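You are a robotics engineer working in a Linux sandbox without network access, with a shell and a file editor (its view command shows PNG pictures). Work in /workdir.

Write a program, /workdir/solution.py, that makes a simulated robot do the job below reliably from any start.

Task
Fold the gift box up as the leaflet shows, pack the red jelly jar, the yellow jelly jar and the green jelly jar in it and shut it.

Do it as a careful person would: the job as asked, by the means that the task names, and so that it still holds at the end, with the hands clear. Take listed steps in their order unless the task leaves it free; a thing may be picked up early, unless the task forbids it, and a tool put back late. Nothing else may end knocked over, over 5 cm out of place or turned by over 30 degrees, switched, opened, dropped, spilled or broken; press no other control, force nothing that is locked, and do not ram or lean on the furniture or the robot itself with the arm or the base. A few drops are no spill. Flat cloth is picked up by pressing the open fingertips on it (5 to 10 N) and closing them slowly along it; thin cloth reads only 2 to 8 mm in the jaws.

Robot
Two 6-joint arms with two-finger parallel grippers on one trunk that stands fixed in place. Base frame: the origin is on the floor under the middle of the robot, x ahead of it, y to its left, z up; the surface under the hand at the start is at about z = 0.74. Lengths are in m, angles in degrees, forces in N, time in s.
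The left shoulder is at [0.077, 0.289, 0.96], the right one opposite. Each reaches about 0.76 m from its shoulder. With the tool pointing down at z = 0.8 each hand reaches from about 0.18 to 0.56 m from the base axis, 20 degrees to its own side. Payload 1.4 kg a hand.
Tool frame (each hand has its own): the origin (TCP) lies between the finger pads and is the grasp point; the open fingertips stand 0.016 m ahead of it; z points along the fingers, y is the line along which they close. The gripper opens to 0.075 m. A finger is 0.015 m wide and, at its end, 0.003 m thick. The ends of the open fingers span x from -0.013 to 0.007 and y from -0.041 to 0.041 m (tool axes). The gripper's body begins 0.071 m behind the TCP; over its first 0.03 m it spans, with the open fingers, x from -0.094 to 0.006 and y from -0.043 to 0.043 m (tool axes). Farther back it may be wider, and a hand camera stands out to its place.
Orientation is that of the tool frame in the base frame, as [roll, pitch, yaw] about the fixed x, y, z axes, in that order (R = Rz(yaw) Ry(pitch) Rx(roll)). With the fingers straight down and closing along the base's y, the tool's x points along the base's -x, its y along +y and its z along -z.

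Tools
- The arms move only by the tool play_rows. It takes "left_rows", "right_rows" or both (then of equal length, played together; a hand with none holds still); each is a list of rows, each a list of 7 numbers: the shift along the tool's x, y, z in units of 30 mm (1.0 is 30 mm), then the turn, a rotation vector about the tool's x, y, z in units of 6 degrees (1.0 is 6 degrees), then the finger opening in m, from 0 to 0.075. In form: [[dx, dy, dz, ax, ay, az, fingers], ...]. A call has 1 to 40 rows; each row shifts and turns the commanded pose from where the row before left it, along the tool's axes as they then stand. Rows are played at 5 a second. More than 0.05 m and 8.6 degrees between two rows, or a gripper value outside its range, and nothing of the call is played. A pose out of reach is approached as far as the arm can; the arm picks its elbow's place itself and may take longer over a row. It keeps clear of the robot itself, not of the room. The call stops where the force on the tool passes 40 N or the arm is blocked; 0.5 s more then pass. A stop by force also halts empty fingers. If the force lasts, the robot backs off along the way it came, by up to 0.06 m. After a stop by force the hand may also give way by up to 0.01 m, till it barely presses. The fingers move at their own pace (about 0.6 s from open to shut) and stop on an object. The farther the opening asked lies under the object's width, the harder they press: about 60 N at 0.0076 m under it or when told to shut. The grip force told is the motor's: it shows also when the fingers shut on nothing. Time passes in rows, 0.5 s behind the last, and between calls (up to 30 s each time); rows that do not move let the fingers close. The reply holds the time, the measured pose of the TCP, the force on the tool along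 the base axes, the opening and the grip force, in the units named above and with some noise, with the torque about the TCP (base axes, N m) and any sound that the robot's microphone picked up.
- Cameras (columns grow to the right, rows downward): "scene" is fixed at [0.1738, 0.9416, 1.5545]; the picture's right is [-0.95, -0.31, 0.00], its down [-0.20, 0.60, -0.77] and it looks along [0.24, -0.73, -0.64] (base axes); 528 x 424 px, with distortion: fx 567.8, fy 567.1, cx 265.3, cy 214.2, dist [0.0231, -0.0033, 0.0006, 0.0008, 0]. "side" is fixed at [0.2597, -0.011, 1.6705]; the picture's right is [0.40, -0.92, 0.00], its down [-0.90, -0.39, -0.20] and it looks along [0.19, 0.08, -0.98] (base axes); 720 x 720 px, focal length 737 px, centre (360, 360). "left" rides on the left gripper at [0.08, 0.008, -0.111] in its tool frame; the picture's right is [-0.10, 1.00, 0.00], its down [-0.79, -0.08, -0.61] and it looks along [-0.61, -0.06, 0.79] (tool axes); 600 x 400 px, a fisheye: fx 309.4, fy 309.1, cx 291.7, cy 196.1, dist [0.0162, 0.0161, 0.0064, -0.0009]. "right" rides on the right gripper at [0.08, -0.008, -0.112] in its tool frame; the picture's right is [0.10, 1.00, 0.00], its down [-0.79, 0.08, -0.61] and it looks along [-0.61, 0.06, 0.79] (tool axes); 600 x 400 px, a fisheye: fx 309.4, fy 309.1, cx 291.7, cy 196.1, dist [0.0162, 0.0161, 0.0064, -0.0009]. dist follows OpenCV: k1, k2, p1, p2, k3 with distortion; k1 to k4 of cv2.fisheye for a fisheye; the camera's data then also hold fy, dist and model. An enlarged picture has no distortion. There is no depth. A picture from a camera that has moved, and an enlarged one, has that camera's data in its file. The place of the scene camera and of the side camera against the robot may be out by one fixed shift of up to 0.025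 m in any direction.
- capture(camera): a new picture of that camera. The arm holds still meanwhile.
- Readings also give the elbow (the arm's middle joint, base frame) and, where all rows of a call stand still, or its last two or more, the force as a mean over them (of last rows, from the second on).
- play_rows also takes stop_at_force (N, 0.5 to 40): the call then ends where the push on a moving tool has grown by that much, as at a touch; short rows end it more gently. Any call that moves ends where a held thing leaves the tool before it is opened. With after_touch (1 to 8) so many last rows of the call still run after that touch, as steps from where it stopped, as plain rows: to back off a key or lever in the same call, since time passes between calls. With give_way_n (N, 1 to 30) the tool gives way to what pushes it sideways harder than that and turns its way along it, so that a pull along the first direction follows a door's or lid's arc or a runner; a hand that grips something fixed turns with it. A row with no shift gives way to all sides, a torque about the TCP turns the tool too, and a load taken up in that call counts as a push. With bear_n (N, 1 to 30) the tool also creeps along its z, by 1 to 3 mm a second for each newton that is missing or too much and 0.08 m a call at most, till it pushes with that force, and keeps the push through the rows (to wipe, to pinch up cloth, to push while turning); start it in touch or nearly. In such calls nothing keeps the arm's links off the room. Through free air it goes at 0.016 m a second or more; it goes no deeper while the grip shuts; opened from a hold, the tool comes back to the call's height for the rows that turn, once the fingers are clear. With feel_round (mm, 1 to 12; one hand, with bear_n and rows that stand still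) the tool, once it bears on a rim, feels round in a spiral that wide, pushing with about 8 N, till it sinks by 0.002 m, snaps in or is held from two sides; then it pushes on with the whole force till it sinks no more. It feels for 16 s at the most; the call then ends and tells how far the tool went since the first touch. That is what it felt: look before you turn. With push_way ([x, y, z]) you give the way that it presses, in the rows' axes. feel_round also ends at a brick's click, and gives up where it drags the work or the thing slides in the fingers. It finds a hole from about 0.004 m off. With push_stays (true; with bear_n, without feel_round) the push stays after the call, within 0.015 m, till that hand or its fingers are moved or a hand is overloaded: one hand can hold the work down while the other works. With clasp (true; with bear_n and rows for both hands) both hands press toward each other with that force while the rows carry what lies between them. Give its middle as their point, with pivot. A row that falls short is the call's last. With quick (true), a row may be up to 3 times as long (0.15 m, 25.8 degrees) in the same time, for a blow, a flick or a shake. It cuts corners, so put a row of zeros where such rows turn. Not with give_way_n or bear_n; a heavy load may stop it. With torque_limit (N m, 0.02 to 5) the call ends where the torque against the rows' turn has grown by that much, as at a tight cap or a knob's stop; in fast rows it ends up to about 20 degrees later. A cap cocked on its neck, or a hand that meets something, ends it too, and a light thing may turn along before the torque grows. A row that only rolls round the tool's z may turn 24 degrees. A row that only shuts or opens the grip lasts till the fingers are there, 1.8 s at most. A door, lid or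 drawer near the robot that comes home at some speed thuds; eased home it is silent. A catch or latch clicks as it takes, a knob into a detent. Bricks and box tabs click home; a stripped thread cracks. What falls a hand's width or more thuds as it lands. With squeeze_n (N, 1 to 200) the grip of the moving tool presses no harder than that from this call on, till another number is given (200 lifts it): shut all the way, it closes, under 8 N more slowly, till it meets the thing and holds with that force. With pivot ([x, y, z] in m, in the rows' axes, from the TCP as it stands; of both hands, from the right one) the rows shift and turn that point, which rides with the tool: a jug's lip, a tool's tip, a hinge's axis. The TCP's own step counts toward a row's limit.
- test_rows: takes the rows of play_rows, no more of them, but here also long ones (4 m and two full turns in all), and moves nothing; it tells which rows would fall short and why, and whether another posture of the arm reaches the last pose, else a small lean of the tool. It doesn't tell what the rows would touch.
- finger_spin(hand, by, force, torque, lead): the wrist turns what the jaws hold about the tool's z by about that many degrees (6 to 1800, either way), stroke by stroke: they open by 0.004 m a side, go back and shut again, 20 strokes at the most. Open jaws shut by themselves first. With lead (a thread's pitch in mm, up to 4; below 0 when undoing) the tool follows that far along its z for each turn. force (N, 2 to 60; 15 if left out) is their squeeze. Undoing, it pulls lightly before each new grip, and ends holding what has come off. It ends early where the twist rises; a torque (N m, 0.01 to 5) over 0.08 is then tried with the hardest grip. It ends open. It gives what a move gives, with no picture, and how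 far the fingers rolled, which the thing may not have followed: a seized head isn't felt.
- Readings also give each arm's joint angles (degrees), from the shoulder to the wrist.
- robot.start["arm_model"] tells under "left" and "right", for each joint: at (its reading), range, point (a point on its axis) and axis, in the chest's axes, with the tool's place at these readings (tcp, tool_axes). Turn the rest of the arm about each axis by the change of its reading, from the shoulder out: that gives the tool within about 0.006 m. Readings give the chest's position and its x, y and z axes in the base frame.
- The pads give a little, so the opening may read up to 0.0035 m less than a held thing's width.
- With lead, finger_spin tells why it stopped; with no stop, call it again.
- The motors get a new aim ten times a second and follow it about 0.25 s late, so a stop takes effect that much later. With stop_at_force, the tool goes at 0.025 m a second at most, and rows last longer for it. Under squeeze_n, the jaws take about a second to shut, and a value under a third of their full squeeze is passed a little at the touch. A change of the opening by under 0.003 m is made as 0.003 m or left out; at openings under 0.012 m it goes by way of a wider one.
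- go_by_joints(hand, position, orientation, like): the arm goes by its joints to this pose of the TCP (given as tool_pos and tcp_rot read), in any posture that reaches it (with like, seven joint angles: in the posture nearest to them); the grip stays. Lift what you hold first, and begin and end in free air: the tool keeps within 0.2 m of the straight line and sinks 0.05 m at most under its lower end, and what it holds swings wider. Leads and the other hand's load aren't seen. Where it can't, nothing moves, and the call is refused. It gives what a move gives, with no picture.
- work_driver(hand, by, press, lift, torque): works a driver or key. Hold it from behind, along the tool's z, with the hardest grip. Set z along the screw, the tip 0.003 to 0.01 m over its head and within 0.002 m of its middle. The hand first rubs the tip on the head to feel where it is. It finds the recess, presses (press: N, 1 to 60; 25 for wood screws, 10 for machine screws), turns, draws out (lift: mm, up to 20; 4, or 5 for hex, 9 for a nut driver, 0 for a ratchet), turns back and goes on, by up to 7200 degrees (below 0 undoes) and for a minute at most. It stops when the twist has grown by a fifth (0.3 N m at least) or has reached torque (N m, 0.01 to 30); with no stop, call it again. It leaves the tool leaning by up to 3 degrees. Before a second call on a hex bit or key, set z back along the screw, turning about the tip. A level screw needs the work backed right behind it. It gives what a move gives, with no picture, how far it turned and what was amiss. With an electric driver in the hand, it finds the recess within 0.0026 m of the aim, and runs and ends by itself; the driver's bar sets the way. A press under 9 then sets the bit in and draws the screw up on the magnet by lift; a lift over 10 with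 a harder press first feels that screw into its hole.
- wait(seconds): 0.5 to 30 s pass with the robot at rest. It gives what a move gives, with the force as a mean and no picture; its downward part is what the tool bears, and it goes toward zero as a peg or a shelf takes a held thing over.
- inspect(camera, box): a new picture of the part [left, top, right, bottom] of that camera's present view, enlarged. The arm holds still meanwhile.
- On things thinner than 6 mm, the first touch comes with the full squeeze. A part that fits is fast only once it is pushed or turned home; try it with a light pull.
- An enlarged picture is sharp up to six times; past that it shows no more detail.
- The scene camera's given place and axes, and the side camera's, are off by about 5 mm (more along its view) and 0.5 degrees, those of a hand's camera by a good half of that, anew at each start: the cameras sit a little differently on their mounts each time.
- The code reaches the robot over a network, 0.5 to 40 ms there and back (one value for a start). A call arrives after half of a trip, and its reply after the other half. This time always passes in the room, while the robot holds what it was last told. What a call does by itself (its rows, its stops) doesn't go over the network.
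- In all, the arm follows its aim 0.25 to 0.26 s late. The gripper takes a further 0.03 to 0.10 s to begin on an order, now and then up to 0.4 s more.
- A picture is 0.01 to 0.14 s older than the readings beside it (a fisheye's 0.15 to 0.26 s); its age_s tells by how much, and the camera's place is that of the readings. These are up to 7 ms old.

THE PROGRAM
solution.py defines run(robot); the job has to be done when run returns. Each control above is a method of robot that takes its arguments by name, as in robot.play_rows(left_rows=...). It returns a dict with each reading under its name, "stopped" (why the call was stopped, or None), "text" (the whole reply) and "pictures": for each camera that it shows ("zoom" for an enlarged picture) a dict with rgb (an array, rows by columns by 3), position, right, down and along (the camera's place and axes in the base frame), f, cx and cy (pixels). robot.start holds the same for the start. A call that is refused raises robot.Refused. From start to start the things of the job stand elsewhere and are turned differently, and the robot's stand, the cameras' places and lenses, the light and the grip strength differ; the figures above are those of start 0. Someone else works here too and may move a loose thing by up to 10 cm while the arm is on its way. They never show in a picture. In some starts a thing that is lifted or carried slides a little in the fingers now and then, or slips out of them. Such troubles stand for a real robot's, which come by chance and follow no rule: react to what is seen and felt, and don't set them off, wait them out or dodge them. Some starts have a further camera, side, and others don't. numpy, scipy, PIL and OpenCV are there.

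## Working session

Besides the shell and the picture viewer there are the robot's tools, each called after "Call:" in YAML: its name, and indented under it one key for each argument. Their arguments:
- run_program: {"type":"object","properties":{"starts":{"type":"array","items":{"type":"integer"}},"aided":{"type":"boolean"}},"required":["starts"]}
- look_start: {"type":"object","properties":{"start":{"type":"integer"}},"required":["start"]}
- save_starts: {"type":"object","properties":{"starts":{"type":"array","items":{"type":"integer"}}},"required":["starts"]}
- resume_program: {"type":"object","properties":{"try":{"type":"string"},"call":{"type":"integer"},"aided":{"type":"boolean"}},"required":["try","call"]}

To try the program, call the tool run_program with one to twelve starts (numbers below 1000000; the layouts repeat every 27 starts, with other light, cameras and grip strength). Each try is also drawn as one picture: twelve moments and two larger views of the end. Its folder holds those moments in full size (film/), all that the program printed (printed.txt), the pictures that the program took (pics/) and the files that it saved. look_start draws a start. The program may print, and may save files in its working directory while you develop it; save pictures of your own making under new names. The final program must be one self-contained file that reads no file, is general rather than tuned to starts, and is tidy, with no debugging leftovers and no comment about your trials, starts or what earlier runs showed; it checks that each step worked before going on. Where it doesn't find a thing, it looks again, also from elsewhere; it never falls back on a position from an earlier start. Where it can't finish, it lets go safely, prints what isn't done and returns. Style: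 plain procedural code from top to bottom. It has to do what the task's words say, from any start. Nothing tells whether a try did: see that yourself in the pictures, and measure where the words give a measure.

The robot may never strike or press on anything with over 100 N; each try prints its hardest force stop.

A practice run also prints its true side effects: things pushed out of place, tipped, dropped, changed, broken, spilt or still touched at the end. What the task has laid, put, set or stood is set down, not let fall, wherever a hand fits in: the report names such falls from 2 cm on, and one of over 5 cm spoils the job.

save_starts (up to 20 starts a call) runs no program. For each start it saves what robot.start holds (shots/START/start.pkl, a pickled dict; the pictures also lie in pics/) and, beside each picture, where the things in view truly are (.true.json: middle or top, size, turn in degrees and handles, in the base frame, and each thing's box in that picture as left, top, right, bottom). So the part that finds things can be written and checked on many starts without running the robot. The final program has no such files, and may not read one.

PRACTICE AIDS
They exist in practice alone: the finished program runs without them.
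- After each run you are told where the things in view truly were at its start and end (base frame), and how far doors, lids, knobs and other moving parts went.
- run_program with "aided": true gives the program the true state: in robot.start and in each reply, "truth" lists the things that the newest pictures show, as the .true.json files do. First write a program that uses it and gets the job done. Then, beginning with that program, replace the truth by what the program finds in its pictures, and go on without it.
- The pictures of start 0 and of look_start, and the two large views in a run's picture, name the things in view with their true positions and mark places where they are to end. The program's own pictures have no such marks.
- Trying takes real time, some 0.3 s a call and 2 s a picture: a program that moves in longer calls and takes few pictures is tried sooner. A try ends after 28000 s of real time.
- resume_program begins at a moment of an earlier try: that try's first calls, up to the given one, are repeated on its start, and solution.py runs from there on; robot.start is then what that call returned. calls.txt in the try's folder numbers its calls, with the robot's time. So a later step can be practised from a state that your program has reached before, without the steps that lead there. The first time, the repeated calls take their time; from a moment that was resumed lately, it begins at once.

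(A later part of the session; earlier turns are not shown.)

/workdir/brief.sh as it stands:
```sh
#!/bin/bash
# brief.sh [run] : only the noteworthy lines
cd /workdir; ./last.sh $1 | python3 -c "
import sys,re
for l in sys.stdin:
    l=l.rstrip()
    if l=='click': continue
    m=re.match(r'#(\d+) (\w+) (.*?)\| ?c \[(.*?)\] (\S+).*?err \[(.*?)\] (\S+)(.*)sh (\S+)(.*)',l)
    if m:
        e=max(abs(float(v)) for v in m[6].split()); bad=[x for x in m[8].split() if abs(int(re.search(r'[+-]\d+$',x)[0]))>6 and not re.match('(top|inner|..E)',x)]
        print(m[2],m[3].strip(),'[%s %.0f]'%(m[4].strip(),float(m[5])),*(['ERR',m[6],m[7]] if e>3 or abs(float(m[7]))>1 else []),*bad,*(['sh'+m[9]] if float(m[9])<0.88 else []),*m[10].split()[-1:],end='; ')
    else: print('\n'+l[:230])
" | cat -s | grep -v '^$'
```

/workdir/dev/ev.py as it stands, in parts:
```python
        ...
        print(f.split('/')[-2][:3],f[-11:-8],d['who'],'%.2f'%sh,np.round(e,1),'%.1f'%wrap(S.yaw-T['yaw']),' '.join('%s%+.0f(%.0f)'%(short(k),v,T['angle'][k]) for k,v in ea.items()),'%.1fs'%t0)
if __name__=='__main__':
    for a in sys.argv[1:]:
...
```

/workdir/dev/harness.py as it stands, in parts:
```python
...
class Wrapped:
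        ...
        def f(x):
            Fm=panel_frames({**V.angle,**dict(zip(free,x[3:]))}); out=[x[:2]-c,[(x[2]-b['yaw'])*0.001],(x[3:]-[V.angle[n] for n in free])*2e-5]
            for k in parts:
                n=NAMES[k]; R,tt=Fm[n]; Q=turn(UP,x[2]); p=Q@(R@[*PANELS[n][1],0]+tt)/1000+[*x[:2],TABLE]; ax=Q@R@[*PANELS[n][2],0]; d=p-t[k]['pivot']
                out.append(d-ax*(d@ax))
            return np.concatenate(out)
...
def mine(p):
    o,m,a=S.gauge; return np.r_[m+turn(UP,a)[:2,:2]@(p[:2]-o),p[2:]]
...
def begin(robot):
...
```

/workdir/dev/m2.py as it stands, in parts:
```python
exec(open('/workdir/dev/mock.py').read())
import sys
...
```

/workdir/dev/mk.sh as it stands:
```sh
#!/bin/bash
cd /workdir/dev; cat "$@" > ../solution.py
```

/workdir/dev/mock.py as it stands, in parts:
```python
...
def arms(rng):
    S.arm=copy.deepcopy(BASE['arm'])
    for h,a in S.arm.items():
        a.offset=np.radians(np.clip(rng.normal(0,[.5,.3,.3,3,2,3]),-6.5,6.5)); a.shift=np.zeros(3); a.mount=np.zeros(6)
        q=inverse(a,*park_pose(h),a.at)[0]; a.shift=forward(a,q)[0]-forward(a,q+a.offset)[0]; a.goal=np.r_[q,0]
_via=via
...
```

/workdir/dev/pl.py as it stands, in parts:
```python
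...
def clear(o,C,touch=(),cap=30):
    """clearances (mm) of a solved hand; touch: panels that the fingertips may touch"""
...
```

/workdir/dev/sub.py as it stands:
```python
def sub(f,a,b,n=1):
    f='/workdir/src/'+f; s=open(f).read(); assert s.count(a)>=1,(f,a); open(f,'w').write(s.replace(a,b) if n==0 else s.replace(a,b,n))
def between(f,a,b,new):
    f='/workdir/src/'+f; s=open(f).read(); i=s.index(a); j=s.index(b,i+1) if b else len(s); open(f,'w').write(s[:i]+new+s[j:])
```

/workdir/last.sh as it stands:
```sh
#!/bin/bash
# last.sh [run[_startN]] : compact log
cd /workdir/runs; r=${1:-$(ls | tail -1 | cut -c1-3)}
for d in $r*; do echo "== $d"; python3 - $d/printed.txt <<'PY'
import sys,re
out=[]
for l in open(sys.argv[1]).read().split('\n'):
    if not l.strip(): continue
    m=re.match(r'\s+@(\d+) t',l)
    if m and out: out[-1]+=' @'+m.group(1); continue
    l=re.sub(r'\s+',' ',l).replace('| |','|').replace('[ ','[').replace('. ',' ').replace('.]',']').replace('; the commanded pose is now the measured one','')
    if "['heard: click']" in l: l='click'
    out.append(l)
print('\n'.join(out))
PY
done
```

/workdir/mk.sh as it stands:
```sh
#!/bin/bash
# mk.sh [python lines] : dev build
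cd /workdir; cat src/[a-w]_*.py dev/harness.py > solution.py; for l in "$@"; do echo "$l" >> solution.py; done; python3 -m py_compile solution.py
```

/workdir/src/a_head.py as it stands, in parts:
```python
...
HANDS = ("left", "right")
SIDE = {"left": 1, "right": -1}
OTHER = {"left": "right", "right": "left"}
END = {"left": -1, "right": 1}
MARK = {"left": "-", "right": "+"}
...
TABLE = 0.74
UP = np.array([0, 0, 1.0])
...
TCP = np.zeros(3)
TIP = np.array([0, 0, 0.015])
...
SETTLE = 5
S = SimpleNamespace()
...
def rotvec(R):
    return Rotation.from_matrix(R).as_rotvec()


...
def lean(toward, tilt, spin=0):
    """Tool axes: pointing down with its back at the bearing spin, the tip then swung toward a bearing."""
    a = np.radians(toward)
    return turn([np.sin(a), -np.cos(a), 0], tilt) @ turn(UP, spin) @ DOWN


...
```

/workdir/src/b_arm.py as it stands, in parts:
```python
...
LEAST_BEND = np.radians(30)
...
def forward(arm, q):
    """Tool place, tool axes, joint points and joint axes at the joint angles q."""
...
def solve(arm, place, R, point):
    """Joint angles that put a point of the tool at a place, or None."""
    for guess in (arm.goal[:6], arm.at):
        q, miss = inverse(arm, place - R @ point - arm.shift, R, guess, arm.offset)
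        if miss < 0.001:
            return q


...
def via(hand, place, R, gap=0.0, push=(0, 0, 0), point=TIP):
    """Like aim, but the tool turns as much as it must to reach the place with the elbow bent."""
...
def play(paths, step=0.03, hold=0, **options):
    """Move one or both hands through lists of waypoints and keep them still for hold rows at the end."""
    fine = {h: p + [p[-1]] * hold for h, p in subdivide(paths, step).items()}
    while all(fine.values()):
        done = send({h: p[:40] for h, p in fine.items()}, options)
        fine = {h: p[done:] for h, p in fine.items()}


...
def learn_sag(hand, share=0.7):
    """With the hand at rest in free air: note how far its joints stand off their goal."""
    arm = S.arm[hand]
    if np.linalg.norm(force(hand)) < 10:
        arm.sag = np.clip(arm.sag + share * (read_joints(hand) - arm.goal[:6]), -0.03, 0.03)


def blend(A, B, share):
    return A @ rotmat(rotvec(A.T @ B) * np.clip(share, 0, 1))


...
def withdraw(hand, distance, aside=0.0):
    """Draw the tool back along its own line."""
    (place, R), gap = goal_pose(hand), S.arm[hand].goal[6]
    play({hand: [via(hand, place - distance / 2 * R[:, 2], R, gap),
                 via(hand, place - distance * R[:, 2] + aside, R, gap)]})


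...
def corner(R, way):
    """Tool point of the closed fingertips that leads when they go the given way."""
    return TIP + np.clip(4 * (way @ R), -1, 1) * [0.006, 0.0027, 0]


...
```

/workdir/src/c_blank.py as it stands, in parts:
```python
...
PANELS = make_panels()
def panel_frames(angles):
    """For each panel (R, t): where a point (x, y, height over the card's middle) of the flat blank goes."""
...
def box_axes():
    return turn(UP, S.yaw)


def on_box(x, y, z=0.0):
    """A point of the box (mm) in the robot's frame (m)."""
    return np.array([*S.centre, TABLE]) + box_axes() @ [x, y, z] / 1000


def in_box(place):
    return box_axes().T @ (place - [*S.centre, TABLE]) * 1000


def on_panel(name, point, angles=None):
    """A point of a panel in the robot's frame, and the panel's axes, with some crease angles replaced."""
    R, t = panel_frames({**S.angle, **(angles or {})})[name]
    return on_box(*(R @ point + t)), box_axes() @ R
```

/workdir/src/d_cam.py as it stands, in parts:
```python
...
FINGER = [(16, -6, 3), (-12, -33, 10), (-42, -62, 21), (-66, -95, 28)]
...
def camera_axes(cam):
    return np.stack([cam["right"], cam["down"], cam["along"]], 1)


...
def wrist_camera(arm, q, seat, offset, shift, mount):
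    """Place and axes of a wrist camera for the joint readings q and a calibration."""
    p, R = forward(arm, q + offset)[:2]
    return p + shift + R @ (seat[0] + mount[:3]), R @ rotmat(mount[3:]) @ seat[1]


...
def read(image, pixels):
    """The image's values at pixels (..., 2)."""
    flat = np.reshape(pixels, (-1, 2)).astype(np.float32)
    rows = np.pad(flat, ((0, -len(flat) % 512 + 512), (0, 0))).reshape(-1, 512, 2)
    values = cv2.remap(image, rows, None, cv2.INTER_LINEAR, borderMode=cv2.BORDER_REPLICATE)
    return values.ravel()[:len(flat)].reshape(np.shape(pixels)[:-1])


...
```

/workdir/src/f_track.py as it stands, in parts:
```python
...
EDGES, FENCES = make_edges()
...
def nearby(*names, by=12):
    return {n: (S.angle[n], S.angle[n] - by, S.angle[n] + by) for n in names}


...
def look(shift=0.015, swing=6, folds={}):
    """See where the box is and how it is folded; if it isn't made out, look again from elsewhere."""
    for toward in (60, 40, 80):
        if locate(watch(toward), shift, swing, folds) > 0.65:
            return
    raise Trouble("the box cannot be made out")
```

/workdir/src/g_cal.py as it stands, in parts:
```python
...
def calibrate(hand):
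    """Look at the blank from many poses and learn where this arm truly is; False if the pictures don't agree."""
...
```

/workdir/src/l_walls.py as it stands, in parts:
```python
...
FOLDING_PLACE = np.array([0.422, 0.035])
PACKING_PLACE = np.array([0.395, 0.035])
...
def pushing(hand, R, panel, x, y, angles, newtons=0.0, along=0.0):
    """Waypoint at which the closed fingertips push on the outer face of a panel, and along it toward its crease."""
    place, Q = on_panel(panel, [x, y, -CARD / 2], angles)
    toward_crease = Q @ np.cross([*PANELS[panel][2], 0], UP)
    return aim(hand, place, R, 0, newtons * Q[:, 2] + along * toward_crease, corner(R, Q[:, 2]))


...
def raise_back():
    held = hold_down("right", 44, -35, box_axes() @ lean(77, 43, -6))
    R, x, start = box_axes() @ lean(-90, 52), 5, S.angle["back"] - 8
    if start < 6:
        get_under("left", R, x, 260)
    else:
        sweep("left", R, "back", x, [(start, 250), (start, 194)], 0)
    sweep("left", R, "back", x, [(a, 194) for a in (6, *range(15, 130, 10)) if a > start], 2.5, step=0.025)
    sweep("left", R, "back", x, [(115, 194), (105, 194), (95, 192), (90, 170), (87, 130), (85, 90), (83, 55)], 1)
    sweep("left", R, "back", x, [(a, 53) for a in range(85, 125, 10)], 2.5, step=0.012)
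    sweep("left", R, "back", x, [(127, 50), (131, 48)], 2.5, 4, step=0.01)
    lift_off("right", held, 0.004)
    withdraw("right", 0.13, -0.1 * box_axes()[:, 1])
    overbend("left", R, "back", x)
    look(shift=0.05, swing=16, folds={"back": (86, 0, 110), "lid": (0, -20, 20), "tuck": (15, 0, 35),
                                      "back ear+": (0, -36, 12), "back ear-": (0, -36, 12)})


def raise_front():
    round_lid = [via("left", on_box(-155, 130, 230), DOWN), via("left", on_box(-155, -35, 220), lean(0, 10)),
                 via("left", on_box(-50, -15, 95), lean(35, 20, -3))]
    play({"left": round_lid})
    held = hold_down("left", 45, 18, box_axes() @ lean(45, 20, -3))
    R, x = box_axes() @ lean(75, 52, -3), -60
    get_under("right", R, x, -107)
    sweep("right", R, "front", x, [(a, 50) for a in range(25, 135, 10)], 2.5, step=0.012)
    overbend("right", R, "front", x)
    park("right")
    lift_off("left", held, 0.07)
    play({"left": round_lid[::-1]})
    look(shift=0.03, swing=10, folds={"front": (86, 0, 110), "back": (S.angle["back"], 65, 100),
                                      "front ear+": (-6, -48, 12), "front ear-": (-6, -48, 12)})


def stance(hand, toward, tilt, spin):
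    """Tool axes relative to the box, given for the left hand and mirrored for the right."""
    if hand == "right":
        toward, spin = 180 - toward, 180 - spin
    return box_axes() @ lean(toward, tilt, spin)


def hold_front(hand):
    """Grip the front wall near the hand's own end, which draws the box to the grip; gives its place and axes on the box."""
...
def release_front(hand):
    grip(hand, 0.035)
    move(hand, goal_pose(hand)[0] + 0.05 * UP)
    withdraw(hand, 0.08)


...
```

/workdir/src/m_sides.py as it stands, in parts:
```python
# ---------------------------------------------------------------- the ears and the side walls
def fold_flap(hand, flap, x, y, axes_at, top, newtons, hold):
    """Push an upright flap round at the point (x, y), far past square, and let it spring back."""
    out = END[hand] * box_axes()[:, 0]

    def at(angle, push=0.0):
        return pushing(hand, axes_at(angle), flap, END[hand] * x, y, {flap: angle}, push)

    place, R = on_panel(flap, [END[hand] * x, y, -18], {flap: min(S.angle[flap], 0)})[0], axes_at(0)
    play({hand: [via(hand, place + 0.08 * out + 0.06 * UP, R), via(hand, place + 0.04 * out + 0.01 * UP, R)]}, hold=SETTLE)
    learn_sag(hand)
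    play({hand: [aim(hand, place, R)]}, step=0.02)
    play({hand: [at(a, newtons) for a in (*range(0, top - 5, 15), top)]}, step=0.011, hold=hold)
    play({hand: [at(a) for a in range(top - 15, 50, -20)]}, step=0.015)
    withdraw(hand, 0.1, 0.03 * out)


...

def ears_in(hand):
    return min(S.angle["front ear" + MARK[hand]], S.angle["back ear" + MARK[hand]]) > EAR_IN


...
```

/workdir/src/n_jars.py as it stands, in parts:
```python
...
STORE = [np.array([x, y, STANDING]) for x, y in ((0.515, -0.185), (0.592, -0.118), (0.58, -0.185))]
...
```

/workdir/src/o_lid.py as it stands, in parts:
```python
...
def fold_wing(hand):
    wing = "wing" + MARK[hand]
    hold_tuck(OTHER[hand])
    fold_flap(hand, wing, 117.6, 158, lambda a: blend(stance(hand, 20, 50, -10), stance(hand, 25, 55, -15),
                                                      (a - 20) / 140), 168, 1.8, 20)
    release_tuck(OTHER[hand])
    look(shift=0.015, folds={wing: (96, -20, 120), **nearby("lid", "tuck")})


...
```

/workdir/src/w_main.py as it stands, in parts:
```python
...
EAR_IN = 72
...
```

```bash
cd /workdir && sed -i 's/q=inverse(a,\*park_pose(h),a.at)\[0\]/q=inverse(a,np.array([0.27,0.4*SIDE[h],0.99]),DOWN,a.at)[0]/' dev/mock.py && cat > dev/clear.py <<'EOF'
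exec(open('/workdir/dev/mock.py').read())
def boxpts(x0,x1,y0,y1,z0,z1,d=6):
    g=[np.linspace(a,b,max(2,int(abs(b-a)/d)+1)) for a,b in ((x0,x1),(y0,y1),(z0,z1))]
    P=np.stack(np.meshgrid(*g),-1).reshape(-1,3); return P[sum((P[:,i]==g[i][0])|(P[:,i]==g[i][-1]) for i in range(3))>=1]
def hand_cloud(gap=0):
    F=np.array(FINGER)[::-1]; f=[]
    for z in np.arange(-66,17,4.0):
        b,w=np.interp(z,F[:,0],F[:,1]),np.interp(z,F[:,0],F[:,2])
        for s in (1,-1):
            for x in np.linspace(b,6,max(3,int((6-b)/5))): f+=[(x,s*gap*500,z),(x,s*(gap*500+np.interp(x,[b,6],[3,w])),z)]
            f+=[(6,s*(gap*500+w/2),z)]
    return dict(finger=np.array(f),plate=boxpts(-97,7,-46,46,-90,-66),cam=boxpts(74,98,-12,12,-131,-107),body=boxpts(-32,32,-32,32,-200,-90,10))
CLOUD=hand_cloud()
def dist_panel(name,P,angles=None):
    R,t=panel_frames({**S.angle,**(angles or {})})[name]; L=(P-t)@R; f=FENCES[list(PANELS).index(name)]
    out=np.maximum((L[:,:2]@f[:,:2].T-f[:,2]).max(1),0); d=np.hypot(out,L[:,2]); return d
def cloud_box(p,R,part): return ((p+CLOUD[part]@R.T/1000)-[*S.centre,TABLE])@box_axes()*1000
def setup(place=FOLDING_PLACE,**a):
    S.centre=place.copy(); S.yaw=-90; S.angle=dict.fromkeys(PANELS,0.0); S.angle.update(front=88,back=84,tuck=15); S.angle.update(a)
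EOF
cat > dev/c1.py <<'EOF'
exec(open('/workdir/dev/clear.py').read())
arms(np.random.default_rng(0))
for a in S.arm.values(): a.offset*=0; a.shift*=0
def ev(hand,s0,s1,x=123.5,y=66,verbose=False):
    m=MARK[hand]; flap='back ear'+m; out=[]
    for a in (-25,0,30,60,90,120,160):
        R=blend(stance(hand,*s0),stance(hand,*s1),(a-20)/140); ang={flap:max(a,0)}
        place,Q=on_panel(flap,[END[hand]*x,y,-18 if a<0 else -0.8],ang); p=place-R@corner(R,Q[:,2])
        q=solve(S.arm[hand],p,R,TCP); room=-1 if q is None else np.degrees(min((q-S.arm[hand].range[:,0]).min(),(S.arm[hand].range[:,1]-q).min()))
        pl=cloud_box(p,R,'plate'); fi=cloud_box(p,R,'finger'); cam=cloud_box(p,R,'cam'); body=cloud_box(p,R,'body')
        dw=min(dist_panel(n,np.vstack([pl,body])).min() for n in ('wing'+m,'lid')); df=min(dist_panel(n,fi).min() for n in ('wing'+m,'lid'))
        fr=min(dist_panel(n,np.vstack([fi,pl])).min() for n in ('front','front ear'+m))
        RR,t=panel_frames({**S.angle,**ang})[flap]; L=(fi-t)@RR; f=FENCES[list(PANELS).index(flap)]; ins=(L[:,:2]@f[:,:2].T-f[:,2]).max(1)<1.5
        pen=L[ins,2].max() if ins.any() else -99
        cj=min(np.hypot(np.maximum(np.hypot(*(cam[:,:2]-in_box(j)[:2]).T)-20,0),np.maximum(cam[:,2]-42,0)).min() for j in STORE)
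        out.append((dw,df,fr,pen,cam[:,2].min(),cj,room))
        if verbose: print(a,np.round(out[-1]),np.round(pl[np.argmin(dist_panel('wing'+m,pl))]))
    return np.array(out)
setup()
if __name__=='__main__':
    ev('right',(25,50,-30),(20,40,-45),verbose=True)
    res=[]
    for toward in (15,25,35,45):
      for tilt in (42,50,58):
        for spin in (-80,-65,-50,-30,0,30,60):
            s=(toward,tilt,spin); o=ev('right',s,s)[:3]; ol=ev('left',s,s)[:3]
            res.append((s,o[:,0].min(),o[:,1].min(),o[:,2].min(),o[0,3],o[:,4].min(),o[:,5].min(),min(o[:,6].min(),ol[:,6].min())))
    print('stance plate-wing finger-wing front pen camz camjar room')
    for r in sorted(res,key=lambda r:-min(r[1],r[2],-r[4]*2,r[6],r[7]*3))[:22]: print(r[0],np.round(r[1:]))
EOF
python3 dev/c1.py
```

```text
-25 [10. 26. 31. 16. 41. 29. 26.] [140.  56. 115.]
0 [22. 36. 29. 33. 43. 36. 27.] [148.  46. 111.]
30 [31. 38. 28. 21. 47. 40. 27.] [155.  39. 106.]
60 [30. 42. 24.  8. 54. 38. 26.] [155.  41.  98.]
90 [27. 39. 17. -0. 60. 35. 25.] [135.  35.  98.]
120 [22. 30.  9. -1. 67. 31. 23.] [112.  39. 101.]
160 [ 7. 18.  8. -1. 77. 38. 20.] [ 83.  50. 104.]
stance plate-wing finger-wing front pen camz camjar room
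(15, 58, 60) [13. 27. 68. -9. 15. 77. 31.]
(25, 58, 60) [13. 20. 54. -6.  7. 86. 37.]
(15, 58, 30) [ 8.  9. 48. -9. -1. 53. 32.]
(15, 58, 0) [ 8.  9. 46. -6. -8. 36. 32.]
(25, 58, 30) [ 7.  8. 35. -4. -3. 62. 38.]
(25, 50, 60) [ 3. 12. 58. -4. 28. 85. 44.]
(15, 50, 60) [ 2. 18. 71. -9. 34. 75. 39.]
(25, 50, 0) [ 1.  7. 37. -1. 18. 39. 45.]
(15, 50, 0) [ 0.  1. 48. -5. 15. 33. 40.]
(25, 50, 30) [ 0.  0. 40. -2. 19. 60. 45.]
(25, 42, 60) [ 0.  3. 61. -0. 48. 84. 51.]
(35, 58, 60) [ 7. 19. 40. -0.  3. 95. 43.]
(15, 42, 30) [ 0.  0. 56. -6. 42. 51. 48.]
(15, 42, 60) [ 0.  9. 72. -6. 54. 76. 47.]
(15, 42, 0) [ 0.  0. 51. -5. 38. 32. 41.]
(25, 42, 30) [ 0.  0. 45. -1. 41. 58. 52.]
(15, 50, 30) [ 0.  2. 52. -7. 21. 51. 40.]
(25, 42, 0) [ 0.  0. 42.  0. 40. 39. 44.]
(25, 58, 0) [ 8. 16. 33.  1. -5. 42. 38.]
(35, 58, 30) [ 8.  1. 23.  1. -4. 71. 38.]
(35, 42, 60) [ 1.  1. 51.  3. 45. 93. 54.]
(35, 50, 30) [ 0.  0. 27.  4. 19. 68. 42.]
```

```bash
cd /workdir && cat > dev/c2.py <<'EOF'
exec(open('/workdir/dev/clear.py').read())
import sys
from scipy.optimize import differential_evolution
arms(np.random.default_rng(0))
for a in S.arm.values(): a.offset*=0; a.shift*=0
CLOUD['plate']=boxpts(-97,7,-46,46,-90,-66,12); CLOUD['cam']=boxpts(74,98,-12,12,-131,-107,12); CLOUD['finger']=CLOUD['finger'][::2]
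hand='right'; m='+'; flap='back ear+'; fi_=list(PANELS).index(flap)
def one(s,a,x,y,off,FR):
    R=stance(hand,*s); RR,t=FR[a][flap]
    place=on_box(*(RR@[x,y,off]+t)); p=place-R@corner(R,box_axes()@RR[:,2])
    pl=cloud_box(p,R,'plate'); fi=cloud_box(p,R,'finger'); cam=cloud_box(p,R,'cam')
    def dp(n,P):
        Q,t=FR[a][n]; L=(P-t)@Q; f=FENCES[list(PANELS).index(n)]; return np.maximum((L[:,:2]@f[:,:2].T-f[:,2]).max(1),-9),L[:,2]
    both=np.vstack([pl,fi]); dw=[]
    for n in ('wing+','lid'):
        o,h=dp(n,both); dw.append(np.maximum(o,h).min())      # in front of the wing or beside it
    fr=min(np.hypot(np.maximum(o,0),h).min() for o,h in (dp(n,both) for n in ('front','front ear+')))
    o,h=dp(flap,fi); far=CLOUD['finger'][:,2]<0
    ear=np.maximum(o,-h)[far].min()
    cj=min(np.hypot(np.maximum(np.hypot(*(cam[:,:2]-in_box(j)[:2]).T)-20,0),np.maximum(cam[:,2]-42,0)).min() for j in STORE)
    return min(dw),fr,ear,cam[:,2].min(),cj
if __name__=='__main__':
  for lid in (0,-21,-32):
    setup(lid=lid,back=86); FR={a:panel_frames({**S.angle,flap:a}) for a in (0,30,60,90,120,160)}
    for y in (66,80):
      print('lid',lid,'y',y)
      for a,off in ((0,-14),(0,-1),(30,-1),(60,-1),(90,-1),(160,-1)):
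        res=[]
        for toward in (5,15,25,35,45):
          for tilt in (34,42,50):
            for spin in (-60,-45,-30,-15,0,15):
                s=(toward,tilt,spin); r=one(s,a,124,y,off,FR); res.append((min(r[0]-8,r[1]-4,r[2]-(6 if off<-5 else 0),r[3]-20,r[4]-15),s,r))
        res.sort(key=lambda r:-r[0]); print('  ',a,off,' | '.join('%s %s'%(s,np.int32(r)[:3]) for _,s,r in res[:3]))
EOF
python3 dev/c2.py
```

```text
lid 0 y 66
   0 -14 (35, 50, 15) [ 0 51  2] | (45, 50, 15) [ 0 41  0] | (15, 50, -15) [ 0 59  1]
   0 -1 (25, 50, 15) [ 3 51 -3] | (35, 50, 15) [ 5 41 -5] | (25, 50, 0) [ 2 49 -6]
   30 -1 (15, 50, -60) [21 32 -1] | (25, 50, -60) [24 19 -1] | (35, 50, -60) [32  6 -1]
   60 -1 (25, 50, -60) [32  8  3] | (15, 50, -60) [22 19  2] | (25, 42, -60) [28 10  2]
   90 -1 (15, 50, -60) [27 10  7] | (15, 42, -60) [25 14  6] | (25, 50, -45) [30 11  6]
   160 -1 (45, 34, -15) [11 13  6] | (35, 50, 0) [13  7  9] | (35, 34, -30) [11 12  5]
lid 0 y 80
   0 -14 (35, 50, 0) [ 5 54  4] | (5, 50, -45) [ 6 66  3] | (5, 50, -30) [ 4 67  4]
   0 -1 (5, 50, -45) [12 63  1] | (5, 50, -60) [17 55  1] | (15, 50, -30) [12 49  0]
   30 -1 (5, 50, -45) [14 58  3] | (15, 50, -15) [13 52  3] | (5, 50, -30) [11 60  3]
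   60 -1 (25, 50, -15) [24 35  3] | (35, 50, 0) [26 25  3] | (15, 50, -30) [21 42  3]
   90 -1 (15, 50, -60) [25 22  7] | (25, 50, -60) [26 13  7] | (15, 50, -45) [19 27  7]
   160 -1 (45, 42, 0) [17 14  8] | (45, 42, -15) [16 13  8] | (35, 42, -30) [16 14  7]
lid -21 y 66
   0 -14 (35, 50, 15) [ 6 51  2] | (15, 50, 0) [ 7 71  6] | (25, 50, 0) [10 59  2]
   0 -1 (15, 50, 15) [ 6 61  0] | (5, 50, 0) [ 7 73  0] | (25, 50, 15) [ 9 51 -3]
   30 -1 (15, 50, -60) [27 32 -1] | (25, 50, -60) [35 19 -1] | (35, 50, -60) [39  6 -1]
   60 -1 (25, 50, -60) [36  8  3] | (15, 50, -60) [35 19  2] | (25, 42, -60) [31 10  2]
   90 -1 (15, 50, -60) [28 10  7] | (15, 42, -60) [25 14  6] | (25, 50, -45) [30 11  6]
   160 -1 (35, 42, 0) [15 13  8] | (35, 42, -15) [14 10  6] | (45, 34, -15) [14 13  6]
lid -21 y 80
   0 -14 (5, 50, -15) [ 8 83  8] | (15, 50, -15) [10 68  5] | (25, 50, 0) [ 7 66  6]
   0 -1 (15, 50, 0) [11 69  1] | (5, 42, -30) [10 62  1] | (5, 42, -45) [12 57  1]
   30 -1 (5, 50, 0) [12 66  4] | (15, 50, 15) [13 55  3] | (5, 50, -30) [23 60  3]
   60 -1 (15, 50, 15) [20 44  5] | (5, 50, -15) [20 54  5] | (5, 50, 0) [15 53  4]
   90 -1 (5, 50, -60) [22 30  7] | (15, 50, -60) [23 22  7] | (25, 50, -60) [23 13  7]
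   160 -1 (35, 50, 15) [16 13  7] | (45, 42, 0) [15 14  8] | (35, 42, -30) [15 14  7]
lid -32 y 66
   0 -14 (25, 42, 0) [ 7 62  3] | (25, 50, 15) [ 4 61  4] | (35, 50, 15) [ 7 51  2]
   0 -1 (15, 50, 15) [ 9 61  0] | (25, 42, 15) [ 7 54 -2] | (15, 34, 0) [ 5 65 -2]
   30 -1 (15, 42, 15) [13 50  1] | (15, 34, 15) [10 54  0] | (5, 42, 0) [12 61  0]
   60 -1 (25, 50, -60) [38  8  3] | (15, 50, -60) [38 19  2] | (5, 42, 15) [10 48  2]
   90 -1 (15, 50, -60) [30 10  7] | (15, 42, -60) [26 14  6] | (25, 50, -45) [32 11  6]
   160 -1 (35, 42, 0) [14 13  8] | (35, 42, -15) [14 10  6] | (45, 34, 0) [14 16  6]
lid -32 y 80
   0 -14 (5, 50, -15) [ 9 83  8] | (25, 50, 0) [ 8 66  6] | (15, 42, -15) [ 8 69  6]
   0 -1 (15, 50, 0) [13 69  1] | (5, 50, 0) [10 80  1] | (5, 42, -15) [12 75  1]
   30 -1 (5, 50, 15) [13 67  5] | (5, 50, 0) [20 66  4] | (15, 50, 15) [19 55  3]
   60 -1 (15, 50, 15) [23 44  5] | (5, 50, 15) [16 55  5] | (5, 50, -15) [23 54  5]
   90 -1 (5, 50, -60) [23 30  7] | (15, 50, -60) [25 22  7] | (25, 50, -60) [25 13  7]
   160 -1 (35, 50, 15) [15 13  7] | (45, 42, 15) [15 13  7] | (35, 50, -15) [15 11  8]
```

```bash
cd /workdir && cat > dev/c3.py <<'EOF'
exec(open('/workdir/dev/clear.py').read())
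arms(np.random.default_rng(0))
for a in S.arm.values(): a.offset*=0; a.shift*=0
def ev(flap,others,x,y,ax,behind=14,top=163,tag=''):
    rows=[]
    for a,off,dx,dz in [(0,-behind,40,10),(0,-behind,20,5),(0,-behind,0,0)]+[(a,-1,0,0) for a in (0,30,60,90,120,top)]:
        FR=panel_frames({**S.angle,flap:a}); room=[]
        for hand in HANDS:
            R=ax(hand,a); e=END[hand]; fl=flap[:-1]+MARK[hand]; RR,t=panel_frames({**S.angle,fl:a})[fl]
            place=on_box(*(RR@[e*x,y,off]+t+[e*dx,0,dz])); p=place-R@(corner(R,box_axes()@RR[:,2]) if off>-5 else TIP)
            q=solve(S.arm[hand],p,R,TCP); room.append(-1 if q is None else np.degrees(min((q-S.arm[hand].range[:,0]).min(),(S.arm[hand].range[:,1]-q).min(),q[2]-LEAST_BEND)))
        pl=cloud_box(p,R,'plate'); fi=cloud_box(p,R,'finger'); cam=cloud_box(p,R,'cam')
        def dp(n,P):
            Q,t=FR[n]; L=(P-t)@Q; f=FENCES[list(PANELS).index(n)]; return np.maximum((L[:,:2]@f[:,:2].T-f[:,2]).max(1),-19),L[:,2]
        both=np.vstack([pl,fi,cam]); o,h=dp(flap,fi); ear=np.maximum(o,-h)[CLOUD['finger'][:,2]<0].min()
        cj=min(np.hypot(np.maximum(np.hypot(*(cam[:,:2]-in_box(j)[:2]).T)-20,0),np.maximum(cam[:,2]-42,0)).min() for j in STORE)
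        rows.append([ear]+[np.hypot(np.maximum(o,0),h).min() for o,h in (dp(n,both) for n in others)]+[cj,min(room)])
    rows=np.int32(np.round(rows)).T; print(tag,x,y,'|',' '.join('%s %s'%(n,','.join(map(str,r))) for n,r in zip(['self']+list(others),rows) if r.min()<16 or n=='self'),'camjar',rows[-2].min(),'room',rows[-1].min())
def bl(s0,s1,a0=20,a1=160): return lambda h,a: blend(stance(h,*s0),stance(h,*s1),(a-a0)/(a1-a0))
if __name__=='__main__':
    setup(back=85); O=('wing+','lid','back','front','front ear+')
    ev('back ear+',O,123.5,66,bl((25,50,-30),(20,40,-45)),18,tag='now')
    for s0 in ((5,50,-45),(5,52,-35),(10,52,-30),(0,52,-50),(10,54,-20)):
        ev('back ear+',O,123,83,bl(s0,(35,42,-20),30),tag=str(s0))
    ev('back ear+',O,123,83,bl((5,52,-40),(25,42,-40),30),tag='e2')
    ev('back ear+',O,123,83,bl((5,52,-40),(35,45,-25),0,120),tag='e3')
    setup(back=80,**{'back ear+':86}); ev('front ear+',('wing+','lid','back ear+','front','back'),120.5,-83,bl((0,38,0),(0,38,0)),18,tag='front')
    setup(PACKING_PLACE,back=90,lid=-21,**{k+m:90 for k in('outer','top','inner','back ear','front ear') for m in '+-'})
    ev('wing+',('lid','tuck','top+','back'),117.6,158,bl((20,50,-10),(25,55,-15)),18,168,tag='wing')
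EOF
python3 dev/c3.py
```

```text
now 123.5 66 | self 23,3,-9,-13,-7,-1,5,9,5 wing+ 38,24,10,21,30,29,25,21,8 lid 73,55,35,38,38,42,41,31,8 back 69,49,29,32,31,31,28,23,11 front 74,55,35,35,34,29,21,17,8 front ear+ 57,42,28,30,28,23,16,9,10 camjar 29 room 8
(5, 50, -45) 123 83 | self 33,17,2,1,2,5,6,9,7 wing+ 44,27,10,15,20,21,20,20,13 back 70,50,31,31,30,30,28,23,10 camjar 28 room -1
(5, 52, -35) 123 83 | self 33,17,2,2,2,5,6,9,7 wing+ 39,24,8,12,20,21,20,19,13 back 70,50,31,32,30,30,29,24,10 camjar 26 room -1
(10, 52, -30) 123 83 | self 32,16,1,1,2,6,6,9,7 wing+ 38,23,8,13,22,24,22,20,13 back 70,50,31,32,31,30,29,24,10 camjar 28 room -1
(0, 52, -50) 123 83 | self 34,18,3,2,4,5,6,9,7 wing+ 47,31,13,17,21,20,17,19,13 back 70,51,31,31,30,29,27,23,10 camjar 23 room -1
(10, 54, -20) 123 83 | self 33,16,2,1,2,6,5,8,7 wing+ 35,21,10,12,19,23,23,20,13 back 70,51,31,33,31,30,29,24,10 camjar 26 room 9
e2 123 83 | self 33,18,2,1,3,5,7,10,6 wing+ 43,26,10,15,22,21,16,17,12 lid 76,56,37,37,36,34,33,27,12 back 70,50,31,31,30,30,27,23,11 camjar 26 room -1
e3 123 83 | self 33,18,2,1,2,5,5,8,8 wing+ 43,26,10,15,23,26,28,31,18 back 70,50,31,31,30,31,29,24,11 front ear+ 97,84,70,69,56,42,27,14,18 camjar 26 room -1
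front 120.5 -83 | self 32,16,9,1,3,3,4,3,0 front 60,42,25,22,24,25,28,22,0 camjar 86 room 33
wing 117.6 158 | self 21,1,-9,-15,-9,-4,2,11,10 lid 69,50,30,33,32,32,28,24,8 camjar 84 room 27
```

```bash
cd /workdir && sed -i "s/rows\[-1\].min())/rows[-1].min() if rows[-1].min()>9 else rows[-1])/" dev/c3.py && cat > dev/c4.py <<'EOF'
__name__='x'
exec(open('/workdir/dev/c3.py').read())
setup(back=85); O=('wing+',)
for s0 in ((10,54,-20),(10,52,-30),(15,52,-30),(15,52,-40),(12,54,-25),(15,54,-20),(20,52,-35)):
    ev('back ear+',O,123,84,bl(s0,(35,45,-25),0,130),tag=str(s0))
setup(PACKING_PLACE,back=90,lid=-21,tuck=13,**{k+m:90 for k in('outer','top','inner','back ear','front ear') for m in '+-'})
for x,y,s0,s1 in ((119,172,(20,50,-10),(25,55,-15)),(119,172,(10,55,0),(30,55,-5)),(119,168,(5,55,5),(30,55,-5)),(119,168,(5,60,0),(30,55,-15)),(119,168,(0,55,10),(30,55,0)),(119,165,(5,55,20),(30,55,10)),(119,172,(5,55,-10),(30,55,-15))):
    ev('wing+',('lid','tuck','top+','back'),x,y,bl(s0,s1,0,130),15,168,tag=str((s0,s1)))
EOF
python3 dev/c4.py
```

```text
(10, 54, -20) 123 84 | self 34,17,3,2,3,6,6,9,8 wing+ 35,21,10,12,21,26,27,28,18 camjar 27 room [ 9 14 18 18 21 25 29 32 34]
(10, 52, -30) 123 84 | self 33,17,2,2,3,6,6,9,8 wing+ 37,23,9,13,23,27,28,29,18 camjar 29 room [-1  4  8  8 14 20 26 31 34]
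(15, 52, -30) 123 84 | self 31,16,1,2,3,5,6,9,8 wing+ 39,25,10,17,27,30,30,29,18 camjar 32 room [ 3  7 12 11 16 21 27 31 34]
(15, 52, -40) 123 84 | self 31,16,0,1,3,5,5,9,8 camjar 32 room [-1 -1  1  1  8 16 24 30 34]
(12, 54, -25) 123 84 | self 33,16,2,2,3,6,6,9,8 wing+ 37,25,11,15,25,28,28,29,18 camjar 28 room [ 5 10 15 14 18 23 28 31 34]
(15, 54, -20) 123 84 | self 33,16,2,2,3,5,6,9,8 wing+ 35,23,11,14,25,29,29,29,18 camjar 30 room 13
(20, 52, -35) 123 84 | self 30,15,0,1,2,5,5,9,8 camjar 35 room [ 1  5  9  9 14 20 26 31 34]
((20, 50, -10), (25, 55, -15)) 119 172 | self 22,7,-4,-4,-2,1,5,11,10 lid 71,51,31,35,34,33,29,25,9 camjar 95 room 27
((10, 55, 0), (30, 55, -5)) 119 172 | self 27,12,0,-2,0,1,4,10,10 lid 71,52,33,35,34,33,29,26,9 camjar 77 room 30
((5, 55, 5), (30, 55, -5)) 119 168 | self 26,10,1,-4,-3,1,2,10,10 lid 72,52,33,35,34,33,30,26,9 camjar 73 room 31
((5, 60, 0), (30, 55, -15)) 119 168 | self 29,12,0,-4,-1,1,3,11,11 lid 72,53,33,35,34,33,29,25,9 camjar 60 room 23
((0, 55, 10), (30, 55, 0)) 119 168 | self 27,11,2,-4,-3,1,2,10,10 lid 72,52,33,33,34,33,30,27,9 camjar 73 room 26
((5, 55, 20), (30, 55, 10)) 119 165 | self 27,10,1,-5,-2,0,3,9,10 lid 72,52,33,32,34,33,31,28,8 camjar 82 room 31
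((5, 55, -10), (30, 55, -15)) 119 172 | self 27,11,0,-2,-1,1,4,11,11 lid 72,52,33,35,33,33,29,25,9 camjar 74 room 16
```

```bash
cd /workdir && python3 - <<'EOF'
exec(open('/workdir/dev/sub.py').read())
between('m_sides.py','def fold_flap(','def ears_in(','''def fold_flap(hand, flap, x, y, first, last, top, newtons, hold):
    """Push an upright flap far past square at its point (x, y), from a first stance to a last, and let it spring back."""
    out = END[hand] * box_axes()[:, 0]

    def at(angle, push=0.0):
        R = blend(stance(hand, *first), stance(hand, *last), angle / 130)
        return pushing(hand, R, flap, END[hand] * x, y, {flap: angle}, push)

    place, R = on_panel(flap, [END[hand] * x, y, -16], {flap: min(S.angle[flap], 0)})[0], stance(hand, *first)
    play({hand: [via(hand, place + 0.08 * out + 0.06 * UP, R), via(hand, place + 0.04 * out + 0.01 * UP, R)]}, hold=SETTLE)
    learn_sag(hand)
    play({hand: [via(hand, place, R)]}, step=0.02)
    play({hand: [at(a, newtons) for a in (*range(0, top - 5, 15), top)]}, step=0.011, hold=hold)
    play({hand: [at(a) for a in range(top - 15, 50, -20)]}, step=0.015)
    withdraw(hand, 0.1, 0.03 * out)


def fold_ears(hand):
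    """With the other hand holding the box, fold in those ears at this hand's end that still stand out."""
    front, back = "front ear" + MARK[hand], "back ear" + MARK[hand]
    hold_front(OTHER[hand])
    if S.angle[back] < EAR_IN:
        fold_flap(hand, back, 123, 84, (15, 54, -20), (35, 45, -25), 163, 1.2, 3)
    if S.angle[front] < EAR_IN:
        fold_flap(hand, front, 120.5, -83, (0, 38, 0), (0, 38, 0), 163, 1.2, 3)
    release_front(OTHER[hand])
    look(shift=0.015, folds={front: (86, -46, 115), back: (86, -46, 115), "back": (78, 55, 100), **nearby("front")})


''')
sub('o_lid.py','''    fold_flap(hand, wing, 117.6, 158, lambda a: blend(stance(hand, 20, 50, -10), stance(hand, 25, 55, -15),
                                                      (a - 20) / 140), 168, 1.8, 20)
''','''    fold_flap(hand, wing, 118, 172, (10, 56, 0), (30, 55, -10), 168, 1.8, 20)
''')
EOF
cat > dev/x5.py <<'EOF'
def run(robot):
    import copy
    begin(robot); old=copy.deepcopy(S.arm); c0=S.centre.copy()
    for h in HANDS: calibrate(h)
    for h in HANDS:
        a=old[h]; r=np.array([np.r_[(p-v['position'])*1000,np.degrees(rotvec(R@camera_axes(v).T))] for v,_ in S.arm[h].sightings for p,R in [wrist_camera(a,v['q'],v['seat'],a.offset,a.shift,a.mount)]])
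        print(h,'old on new: mean',r.mean(0).round(1),'sd',r.std(0).round(1))
        d=[]
        for pl,R in ((on_box(0,0,20),lean(0,20)),(on_box(100*END[h],70,30),lean(-SIDE[h]*75,54,-SIDE[h]*110)),(np.array([0.55,-0.15*-SIDE[h],0.77]),lean(0,30))):
            q=solve(a,pl,R,TIP)
            if q is not None: p,Q=forward(S.arm[h],q+S.arm[h].offset)[:2]; d.append(np.round((p+S.arm[h].shift+Q@TIP-pl)*1000,1))
        print('   tip new-old',*d)
    print('true err',np.round((S.centre-mine(S.true.centre))*1000,1))
EOF
./mk.sh "$(cat dev/x5.py)"
```

```text
(no output)
```

Call:
resume_program:
  try: "089_start9"
  call: 231
  aided: true

```text
start 9: the program ran to its end; ended at 438 s after 58 calls; force stops 0; side effects: none; picture: runs/091_start9/film.png
truly, at the start (base frame, m): gift box middle [0.379, 0.145, 0.741], turned -155.0 degrees; red jelly jar middle [0.3, -0.249, 0.761], turned 52.0 degrees; gift box inside top [0.38, 0.141, 0.742], turned -155.0 degrees; yellow jelly jar middle [0.554, -0.2, 0.761], turned 36.0 degrees; green jelly jar middle [0.393, -0.223, 0.761], turned 120.0 degrees; gift box right lid wing middle [0.351, -0.044, 0.741], turned to -0.0 degrees (shut 90.0, open 0.0); gift box right wall top middle [0.241, 0.081, 0.741], turned to -0.0 degrees (shut 90.0, open 0.0); gift box right outer wall middle [0.27, 0.095, 0.741], turned to -0.0 degrees (shut 90.0, open 0.0); gift box right inner wall middle [0.213, 0.069, 0.741], turned to -0.0 degrees (shut 90.0, open 0.0); gift box right back ear middle [0.311, 0.027, 0.741], turned to -0.0 degrees (shut 90.0, open 0.0); gift box tuck flap middle [0.477, -0.068, 0.741], turned to 0.0 degrees (shut 90.0, open 0.0); gift box right front ear middle [0.245, 0.17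, 0.741], turned to -0.0 degrees (shut 90.0, open 0.0); gift box lid middle [0.445, 0.001, 0.741], turned to -0.0 degrees (shut 90.0, open 0.0); gift box back wall middle [0.412, 0.072, 0.741], turned to -0.0 degrees (shut 90.0, open 0.0); gift box front wall middle [0.345, 0.217, 0.741], turned to -0.0 degrees (shut 90.0, open 0.0); gift box left back ear middle [0.512, 0.12, 0.741], turned to -0.0 degrees (shut 90.0, open 0.0)
truly, at the end (base frame, m): gift box middle [0.407, 0.042, 0.741], turned -2.0 degrees; red jelly jar middle [0.583, -0.114, 0.761], turned 15.0 degrees; gift box inside top [0.407, 0.046, 0.742], turned -2.0 degrees; yellow jelly jar middle [0.575, -0.183, 0.761], turned 38.0 degrees; green jelly jar middle [0.508, -0.188, 0.761], turned 122.0 degrees; gift box tuck flap middle [0.415, 0.276, 0.741], turned to 0.3 degrees (shut 90.0, open 0.0); gift box left lid wing middle [0.308, 0.205, 0.741], turned to 0.2 degrees (shut 90.0, open 0.0); gift box lid middle [0.412, 0.2, 0.741], turned to 0.1 degrees (shut 90.0, open 0.0); gift box left back ear middle [0.299, 0.123, 0.741], turned to 0.2 degrees (shut 90.0, open 0.0); cross bar middle [0.358, 0.689, 0.748], turned 0.0 degrees; gift box back wall middle [0.41, 0.122, 0.741], turned to -0.1 degrees (shut 90.0, open 0.0); gift box right lid wing middle [0.516, 0.198, 0.741], turned to 0.2 degrees (shut 90.0, open 0.0); gift box left wall top middle [0.256, 0.046, 0.741], turned to 0.0 degrees (shut 90.0, open 0.0); gift box left inner wall middle [0.225, 0.047, 0.741], turned to 0.0 degrees (shut 90.0, open 0.0); gift box left outer wall middle [0.287, 0.045, 0.741], turned to 0.0 degrees (shut 90.0, open 0.0); gift box left front ear middle [0.294, -0.033, 0.741], turned to 0.1 degrees (shut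 90.0, open 0.0)
truly, parts that move: gift box right lid wing turns from 90 (shut) to 0 (open) degrees: -0 at the start, -0 to 0.2 on the way, 0.2 at the end; gift box right wall top turns from 90 (shut) to 0 (open) degrees: -0 at the start, -0 to 0.4 on the way, 0.4 at the end; gift box right outer wall turns from 90 (shut) to 0 (open) degrees: -0 at the start, -0 to -0 on the way, 0 at the end; gift box right inner wall turns from 90 (shut) to 0 (open) degrees: -0 at the start, -0 to -0 on the way, -0 at the end; gift box right back ear turns from 90 (shut) to 0 (open) degrees: -0 at the start, -0 to 0.2 on the way, 0.2 at the end; gift box tuck flap turns from 90 (shut) to 0 (open) degrees: 0 at the start, 0 to 0.3 on the way, 0.3 at the end; gift box right front ear turns from 90 (shut) to 0 (open) degrees: -0 at the start, -0 to 0.2 on the way, 0.2 at the end; gift box lid turns from 90 (shut) to 0 (open) degrees: -0 at the start, -0.3 to 0.1 on the way, 0.1 at the end
resumed 089_start9_231 357.8_260.8_400.3_996.4_261.1_-393.7_994.3 357.8_260.7_400.2_996.4_261.2_-393.8_994.3
left True [-0.6  0.1 -0.1 -0.6 -0.4  0.4] [ 6. -4. -5.] [ 1. -1. -7.] 14 0.90 [0.95 0.95 0.96 0.96]
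right True [-0.8  0.5 -0.1 -3.2 -1.1  0.7] [-7. -3.  1.] [1. 2. 2.] 14 1.08 [0.94 0.96 0.96 0.96]
left old on new: mean [ 0.7  2.   0.7 -0.3  0.1 -0.1] sd [1.1 1.1 1.1 0.2 0.2 0.1]
   tip new-old [ 0.5 -2.3 -2.7] [ 1.2 -2.5 -3.8] [ 0.  -1.6 -2.8]
right old on new: mean [-2.   0.6 -1.4 -0.1  0.1  0.1] sd [1.  1.3 1.5 0.1 0.2 0.2]
   tip new-old [ 2.5 -0.4 -0.8] [ 3.1 -0.7 -0.6] [ 3.  -1.  -0.9]
true err [1.3 0.4]
```

```bash
cd /workdir && ./mk.sh
```

```text
(no output)
```

Call:
resume_program:
  try: "089_start9"
  call: 325
  aided: true

```text
start 9: the program ran to its end; ended at 1101 s after 272 calls; force stops 0; side effects: none; picture: runs/092_start9/film.png
truly, at the start (base frame, m): gift box middle [0.379, 0.145, 0.741], turned -155.0 degrees; red jelly jar middle [0.3, -0.249, 0.761], turned 52.0 degrees; gift box inside top [0.38, 0.141, 0.742], turned -155.0 degrees; yellow jelly jar middle [0.554, -0.2, 0.761], turned 36.0 degrees; green jelly jar middle [0.393, -0.223, 0.761], turned 120.0 degrees; gift box right lid wing middle [0.351, -0.044, 0.741], turned to -0.0 degrees (shut 90.0, open 0.0); gift box right wall top middle [0.241, 0.081, 0.741], turned to -0.0 degrees (shut 90.0, open 0.0); gift box right outer wall middle [0.27, 0.095, 0.741], turned to -0.0 degrees (shut 90.0, open 0.0); gift box right inner wall middle [0.213, 0.069, 0.741], turned to -0.0 degrees (shut 90.0, open 0.0); gift box right back ear middle [0.311, 0.027, 0.741], turned to -0.0 degrees (shut 90.0, open 0.0); gift box tuck flap middle [0.477, -0.068, 0.741], turned to 0.0 degrees (shut 90.0, open 0.0); gift box right front ear middle [0.245, 0.17, 0.741], turned to -0.0 degrees (shut 90.0, open 0.0); gift box lid middle [0.445, 0.001, 0.741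], turned to -0.0 degrees (shut 90.0, open 0.0); gift box back wall middle [0.412, 0.072, 0.741], turned to -0.0 degrees (shut 90.0, open 0.0); gift box front wall middle [0.345, 0.217, 0.741], turned to -0.0 degrees (shut 90.0, open 0.0); gift box left back ear middle [0.512, 0.12, 0.741], turned to -0.0 degrees (shut 90.0, open 0.0)
truly, at the end (base frame, m): gift box middle [0.394, 0.038, 0.741], turned -87.0 degrees; red jelly jar middle [0.39, 0.083, 0.763], turned 58.0 degrees; gift box inside top [0.398, 0.038, 0.742], turned -87.0 degrees; yellow jelly jar middle [0.392, 0.038, 0.763], turned 117.0 degrees; green jelly jar middle [0.393, -0.011, 0.763], turned -162.0 degrees; gift box left wall top middle [0.39, 0.126, 0.799], turned to 93.4 degrees (shut 90.0, open 0.0); gift box left front ear middle [0.361, 0.125, 0.769], turned to 89.4 degrees (shut 90.0, open 0.0); gift box left outer wall middle [0.39, 0.129, 0.77], turned to 89.6 degrees (shut 90.0, open 0.0); gift box left inner wall middle [0.39, 0.123, 0.77], turned to 85.9 degrees (shut 90.0, open 0.0); gift box left lid wing middle [0.39, 0.117, 0.776], turned to 99.1 degrees (shut 90.0, open 0.0); gift box left back ear middle [0.418, 0.127, 0.768], turned to 89.5 degrees (shut 90.0, open 0.0); cross bar middle [0.358, 0.689, 0.748], turned 0.0 degrees; gift box right wall top middle [0.398, -0.051, 0.799], turned to 92.8 degrees (shut 90.0, open 0.0); gift box right front ear middle [0.369, -0.052, 0.769], turned to 89.4 degrees (shut 90.0, open 0.0); gift box right outer wall middle [0.398, -0.053, 0.77], turned to 89.5 degrees (shut 90.0, open 0.0); gift box right inner wall middle [0.398, -0.048, 0.77], turned to 86.4 degrees (shut 90.0, open 0.0)
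truly, parts that move: gift box right lid wing turns from 90 (shut) to 0 (open) degrees: -0 at the start, -0 to 172 on the way, 99 at the end; gift box right wall top turns from 90 (shut) to 0 (open) degrees: -0 at the start, -0 to 100.6 on the way, 92.8 at the end; gift box right outer wall turns from 90 (shut) to 0 (open) degrees: -0 at the start, -0 to 89.8 on the way, 89.5 at the end; gift box right inner wall turns from 90 (shut) to 0 (open) degrees: -0 at the start, -0.1 to 109.7 on the way, 86.4 at the end; gift box right back ear turns from 90 (shut) to 0 (open) degrees: -0 at the start, -0.8 to 166.7 on the way, 89.5 at the end; gift box tuck flap turns from 90 (shut) to 0 (open) degrees: 0 at the start, 0 to 113.8 on the way, 88.5 at the end; gift box right front ear turns from 90 (shut) to 0 (open) degrees: -0 at the start, -0.5 to 163.6 on the way, 89.4 at the end; gift box lid turns from 90 (shut) to 0 (open) degrees: -0 at the start, -42.1 to 91.1 on the way, 91.1 at the end
['stopped in row 6 (right hand): the held thing left the tool; the commanded pose is now the measured one']
#41 shut_lid lid=92 | c [401.  36.] -87.5 | tuck=90 | err [0.1 0. ] -0.1 frE+-5 top+-6 top--5 sh 0.92 
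      @595 t1100
      @596 t1101
DONE
fr=90 bk=89 lid=92 tuck=44 frE+=89 bkE+=90 wing+=99 outer+=90 top+=93 inner+=86 frE-=89 bkE-=89 wing-=99 outer-=90 top-=93 inner-=86
cpu 18 real 446
```

```bash
cd /workdir && ./brief.sh | cut -c1-1200
```

```text
== 092_start9
resumed 089_start9_325 546.3_260.0_399.8_995.5_262.5_-395.3_993.6 546.3_260.0_399.9_995.4_262.7_-395.2_993.8
fold_ears bk=66 frE+=85 bkE+=72 [416 40 -90] @348; fold_ears bkE+=87 [414 39 -90] @366; fold_ears frE-=88 bkE-=85 [415 39 -90] @389; straighten_back bk=88 [416 40 -89] @405; roll_side fr=90 bkE-=89 outer-=90 top-=94 inner-=86 [417 38 -90] @432; roll_side frE+=89 outer+=90 top+=93 inner+=86 [418 38 -89] @460; lean_lid_back lid=-19 tuck=11 [420 38 -90] @476; place_box bk=90 [397 36 -89] @490; 
#32 jar red 0.03 seen [0.396 0.086 0.762] true [0.396 0.081 0.763] err [0.8 5.2] 0
#33 jar yellow 0.04 seen [0.579 -0.189 0.759] true [0.582 -0.185 0.761] err [-2.8 -3.9] 0
#34 jar yellow 0.03 seen [0.395 0.044 0.759] true [0.395 0.036 0.763] err [-0.8 7.5] 0
#36 jar green 0.03 seen [0.399 0.019 0.768] true [0.396 -0.013 0.763] err [2.7 31.5] 0
pack bkE+=89 [397 36 -89] @538; fold_wing wing+=99 [397 36 -90] @553; fold_wing wing-=99 [396 35 -90] @568; bend_tuck lid=-15 tuck=44 [398 36 -89] @580; 
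 ! 583 shut:1771/shut_lid:1633 ['stopped in row 6 (right hand): the held thing left the tool']
shut_lid lid=92 [401 36 -88] @596; 
DONE
fr=90 bk=89 lid=92 tuck=44 frE+=89 bkE+=90 wing+=99 outer+=90 top+=93 inner+=86 frE-=89 bkE-=89 wing-=99 outer-=90 top-=93 inner-=86
cpu 18 real 446
```

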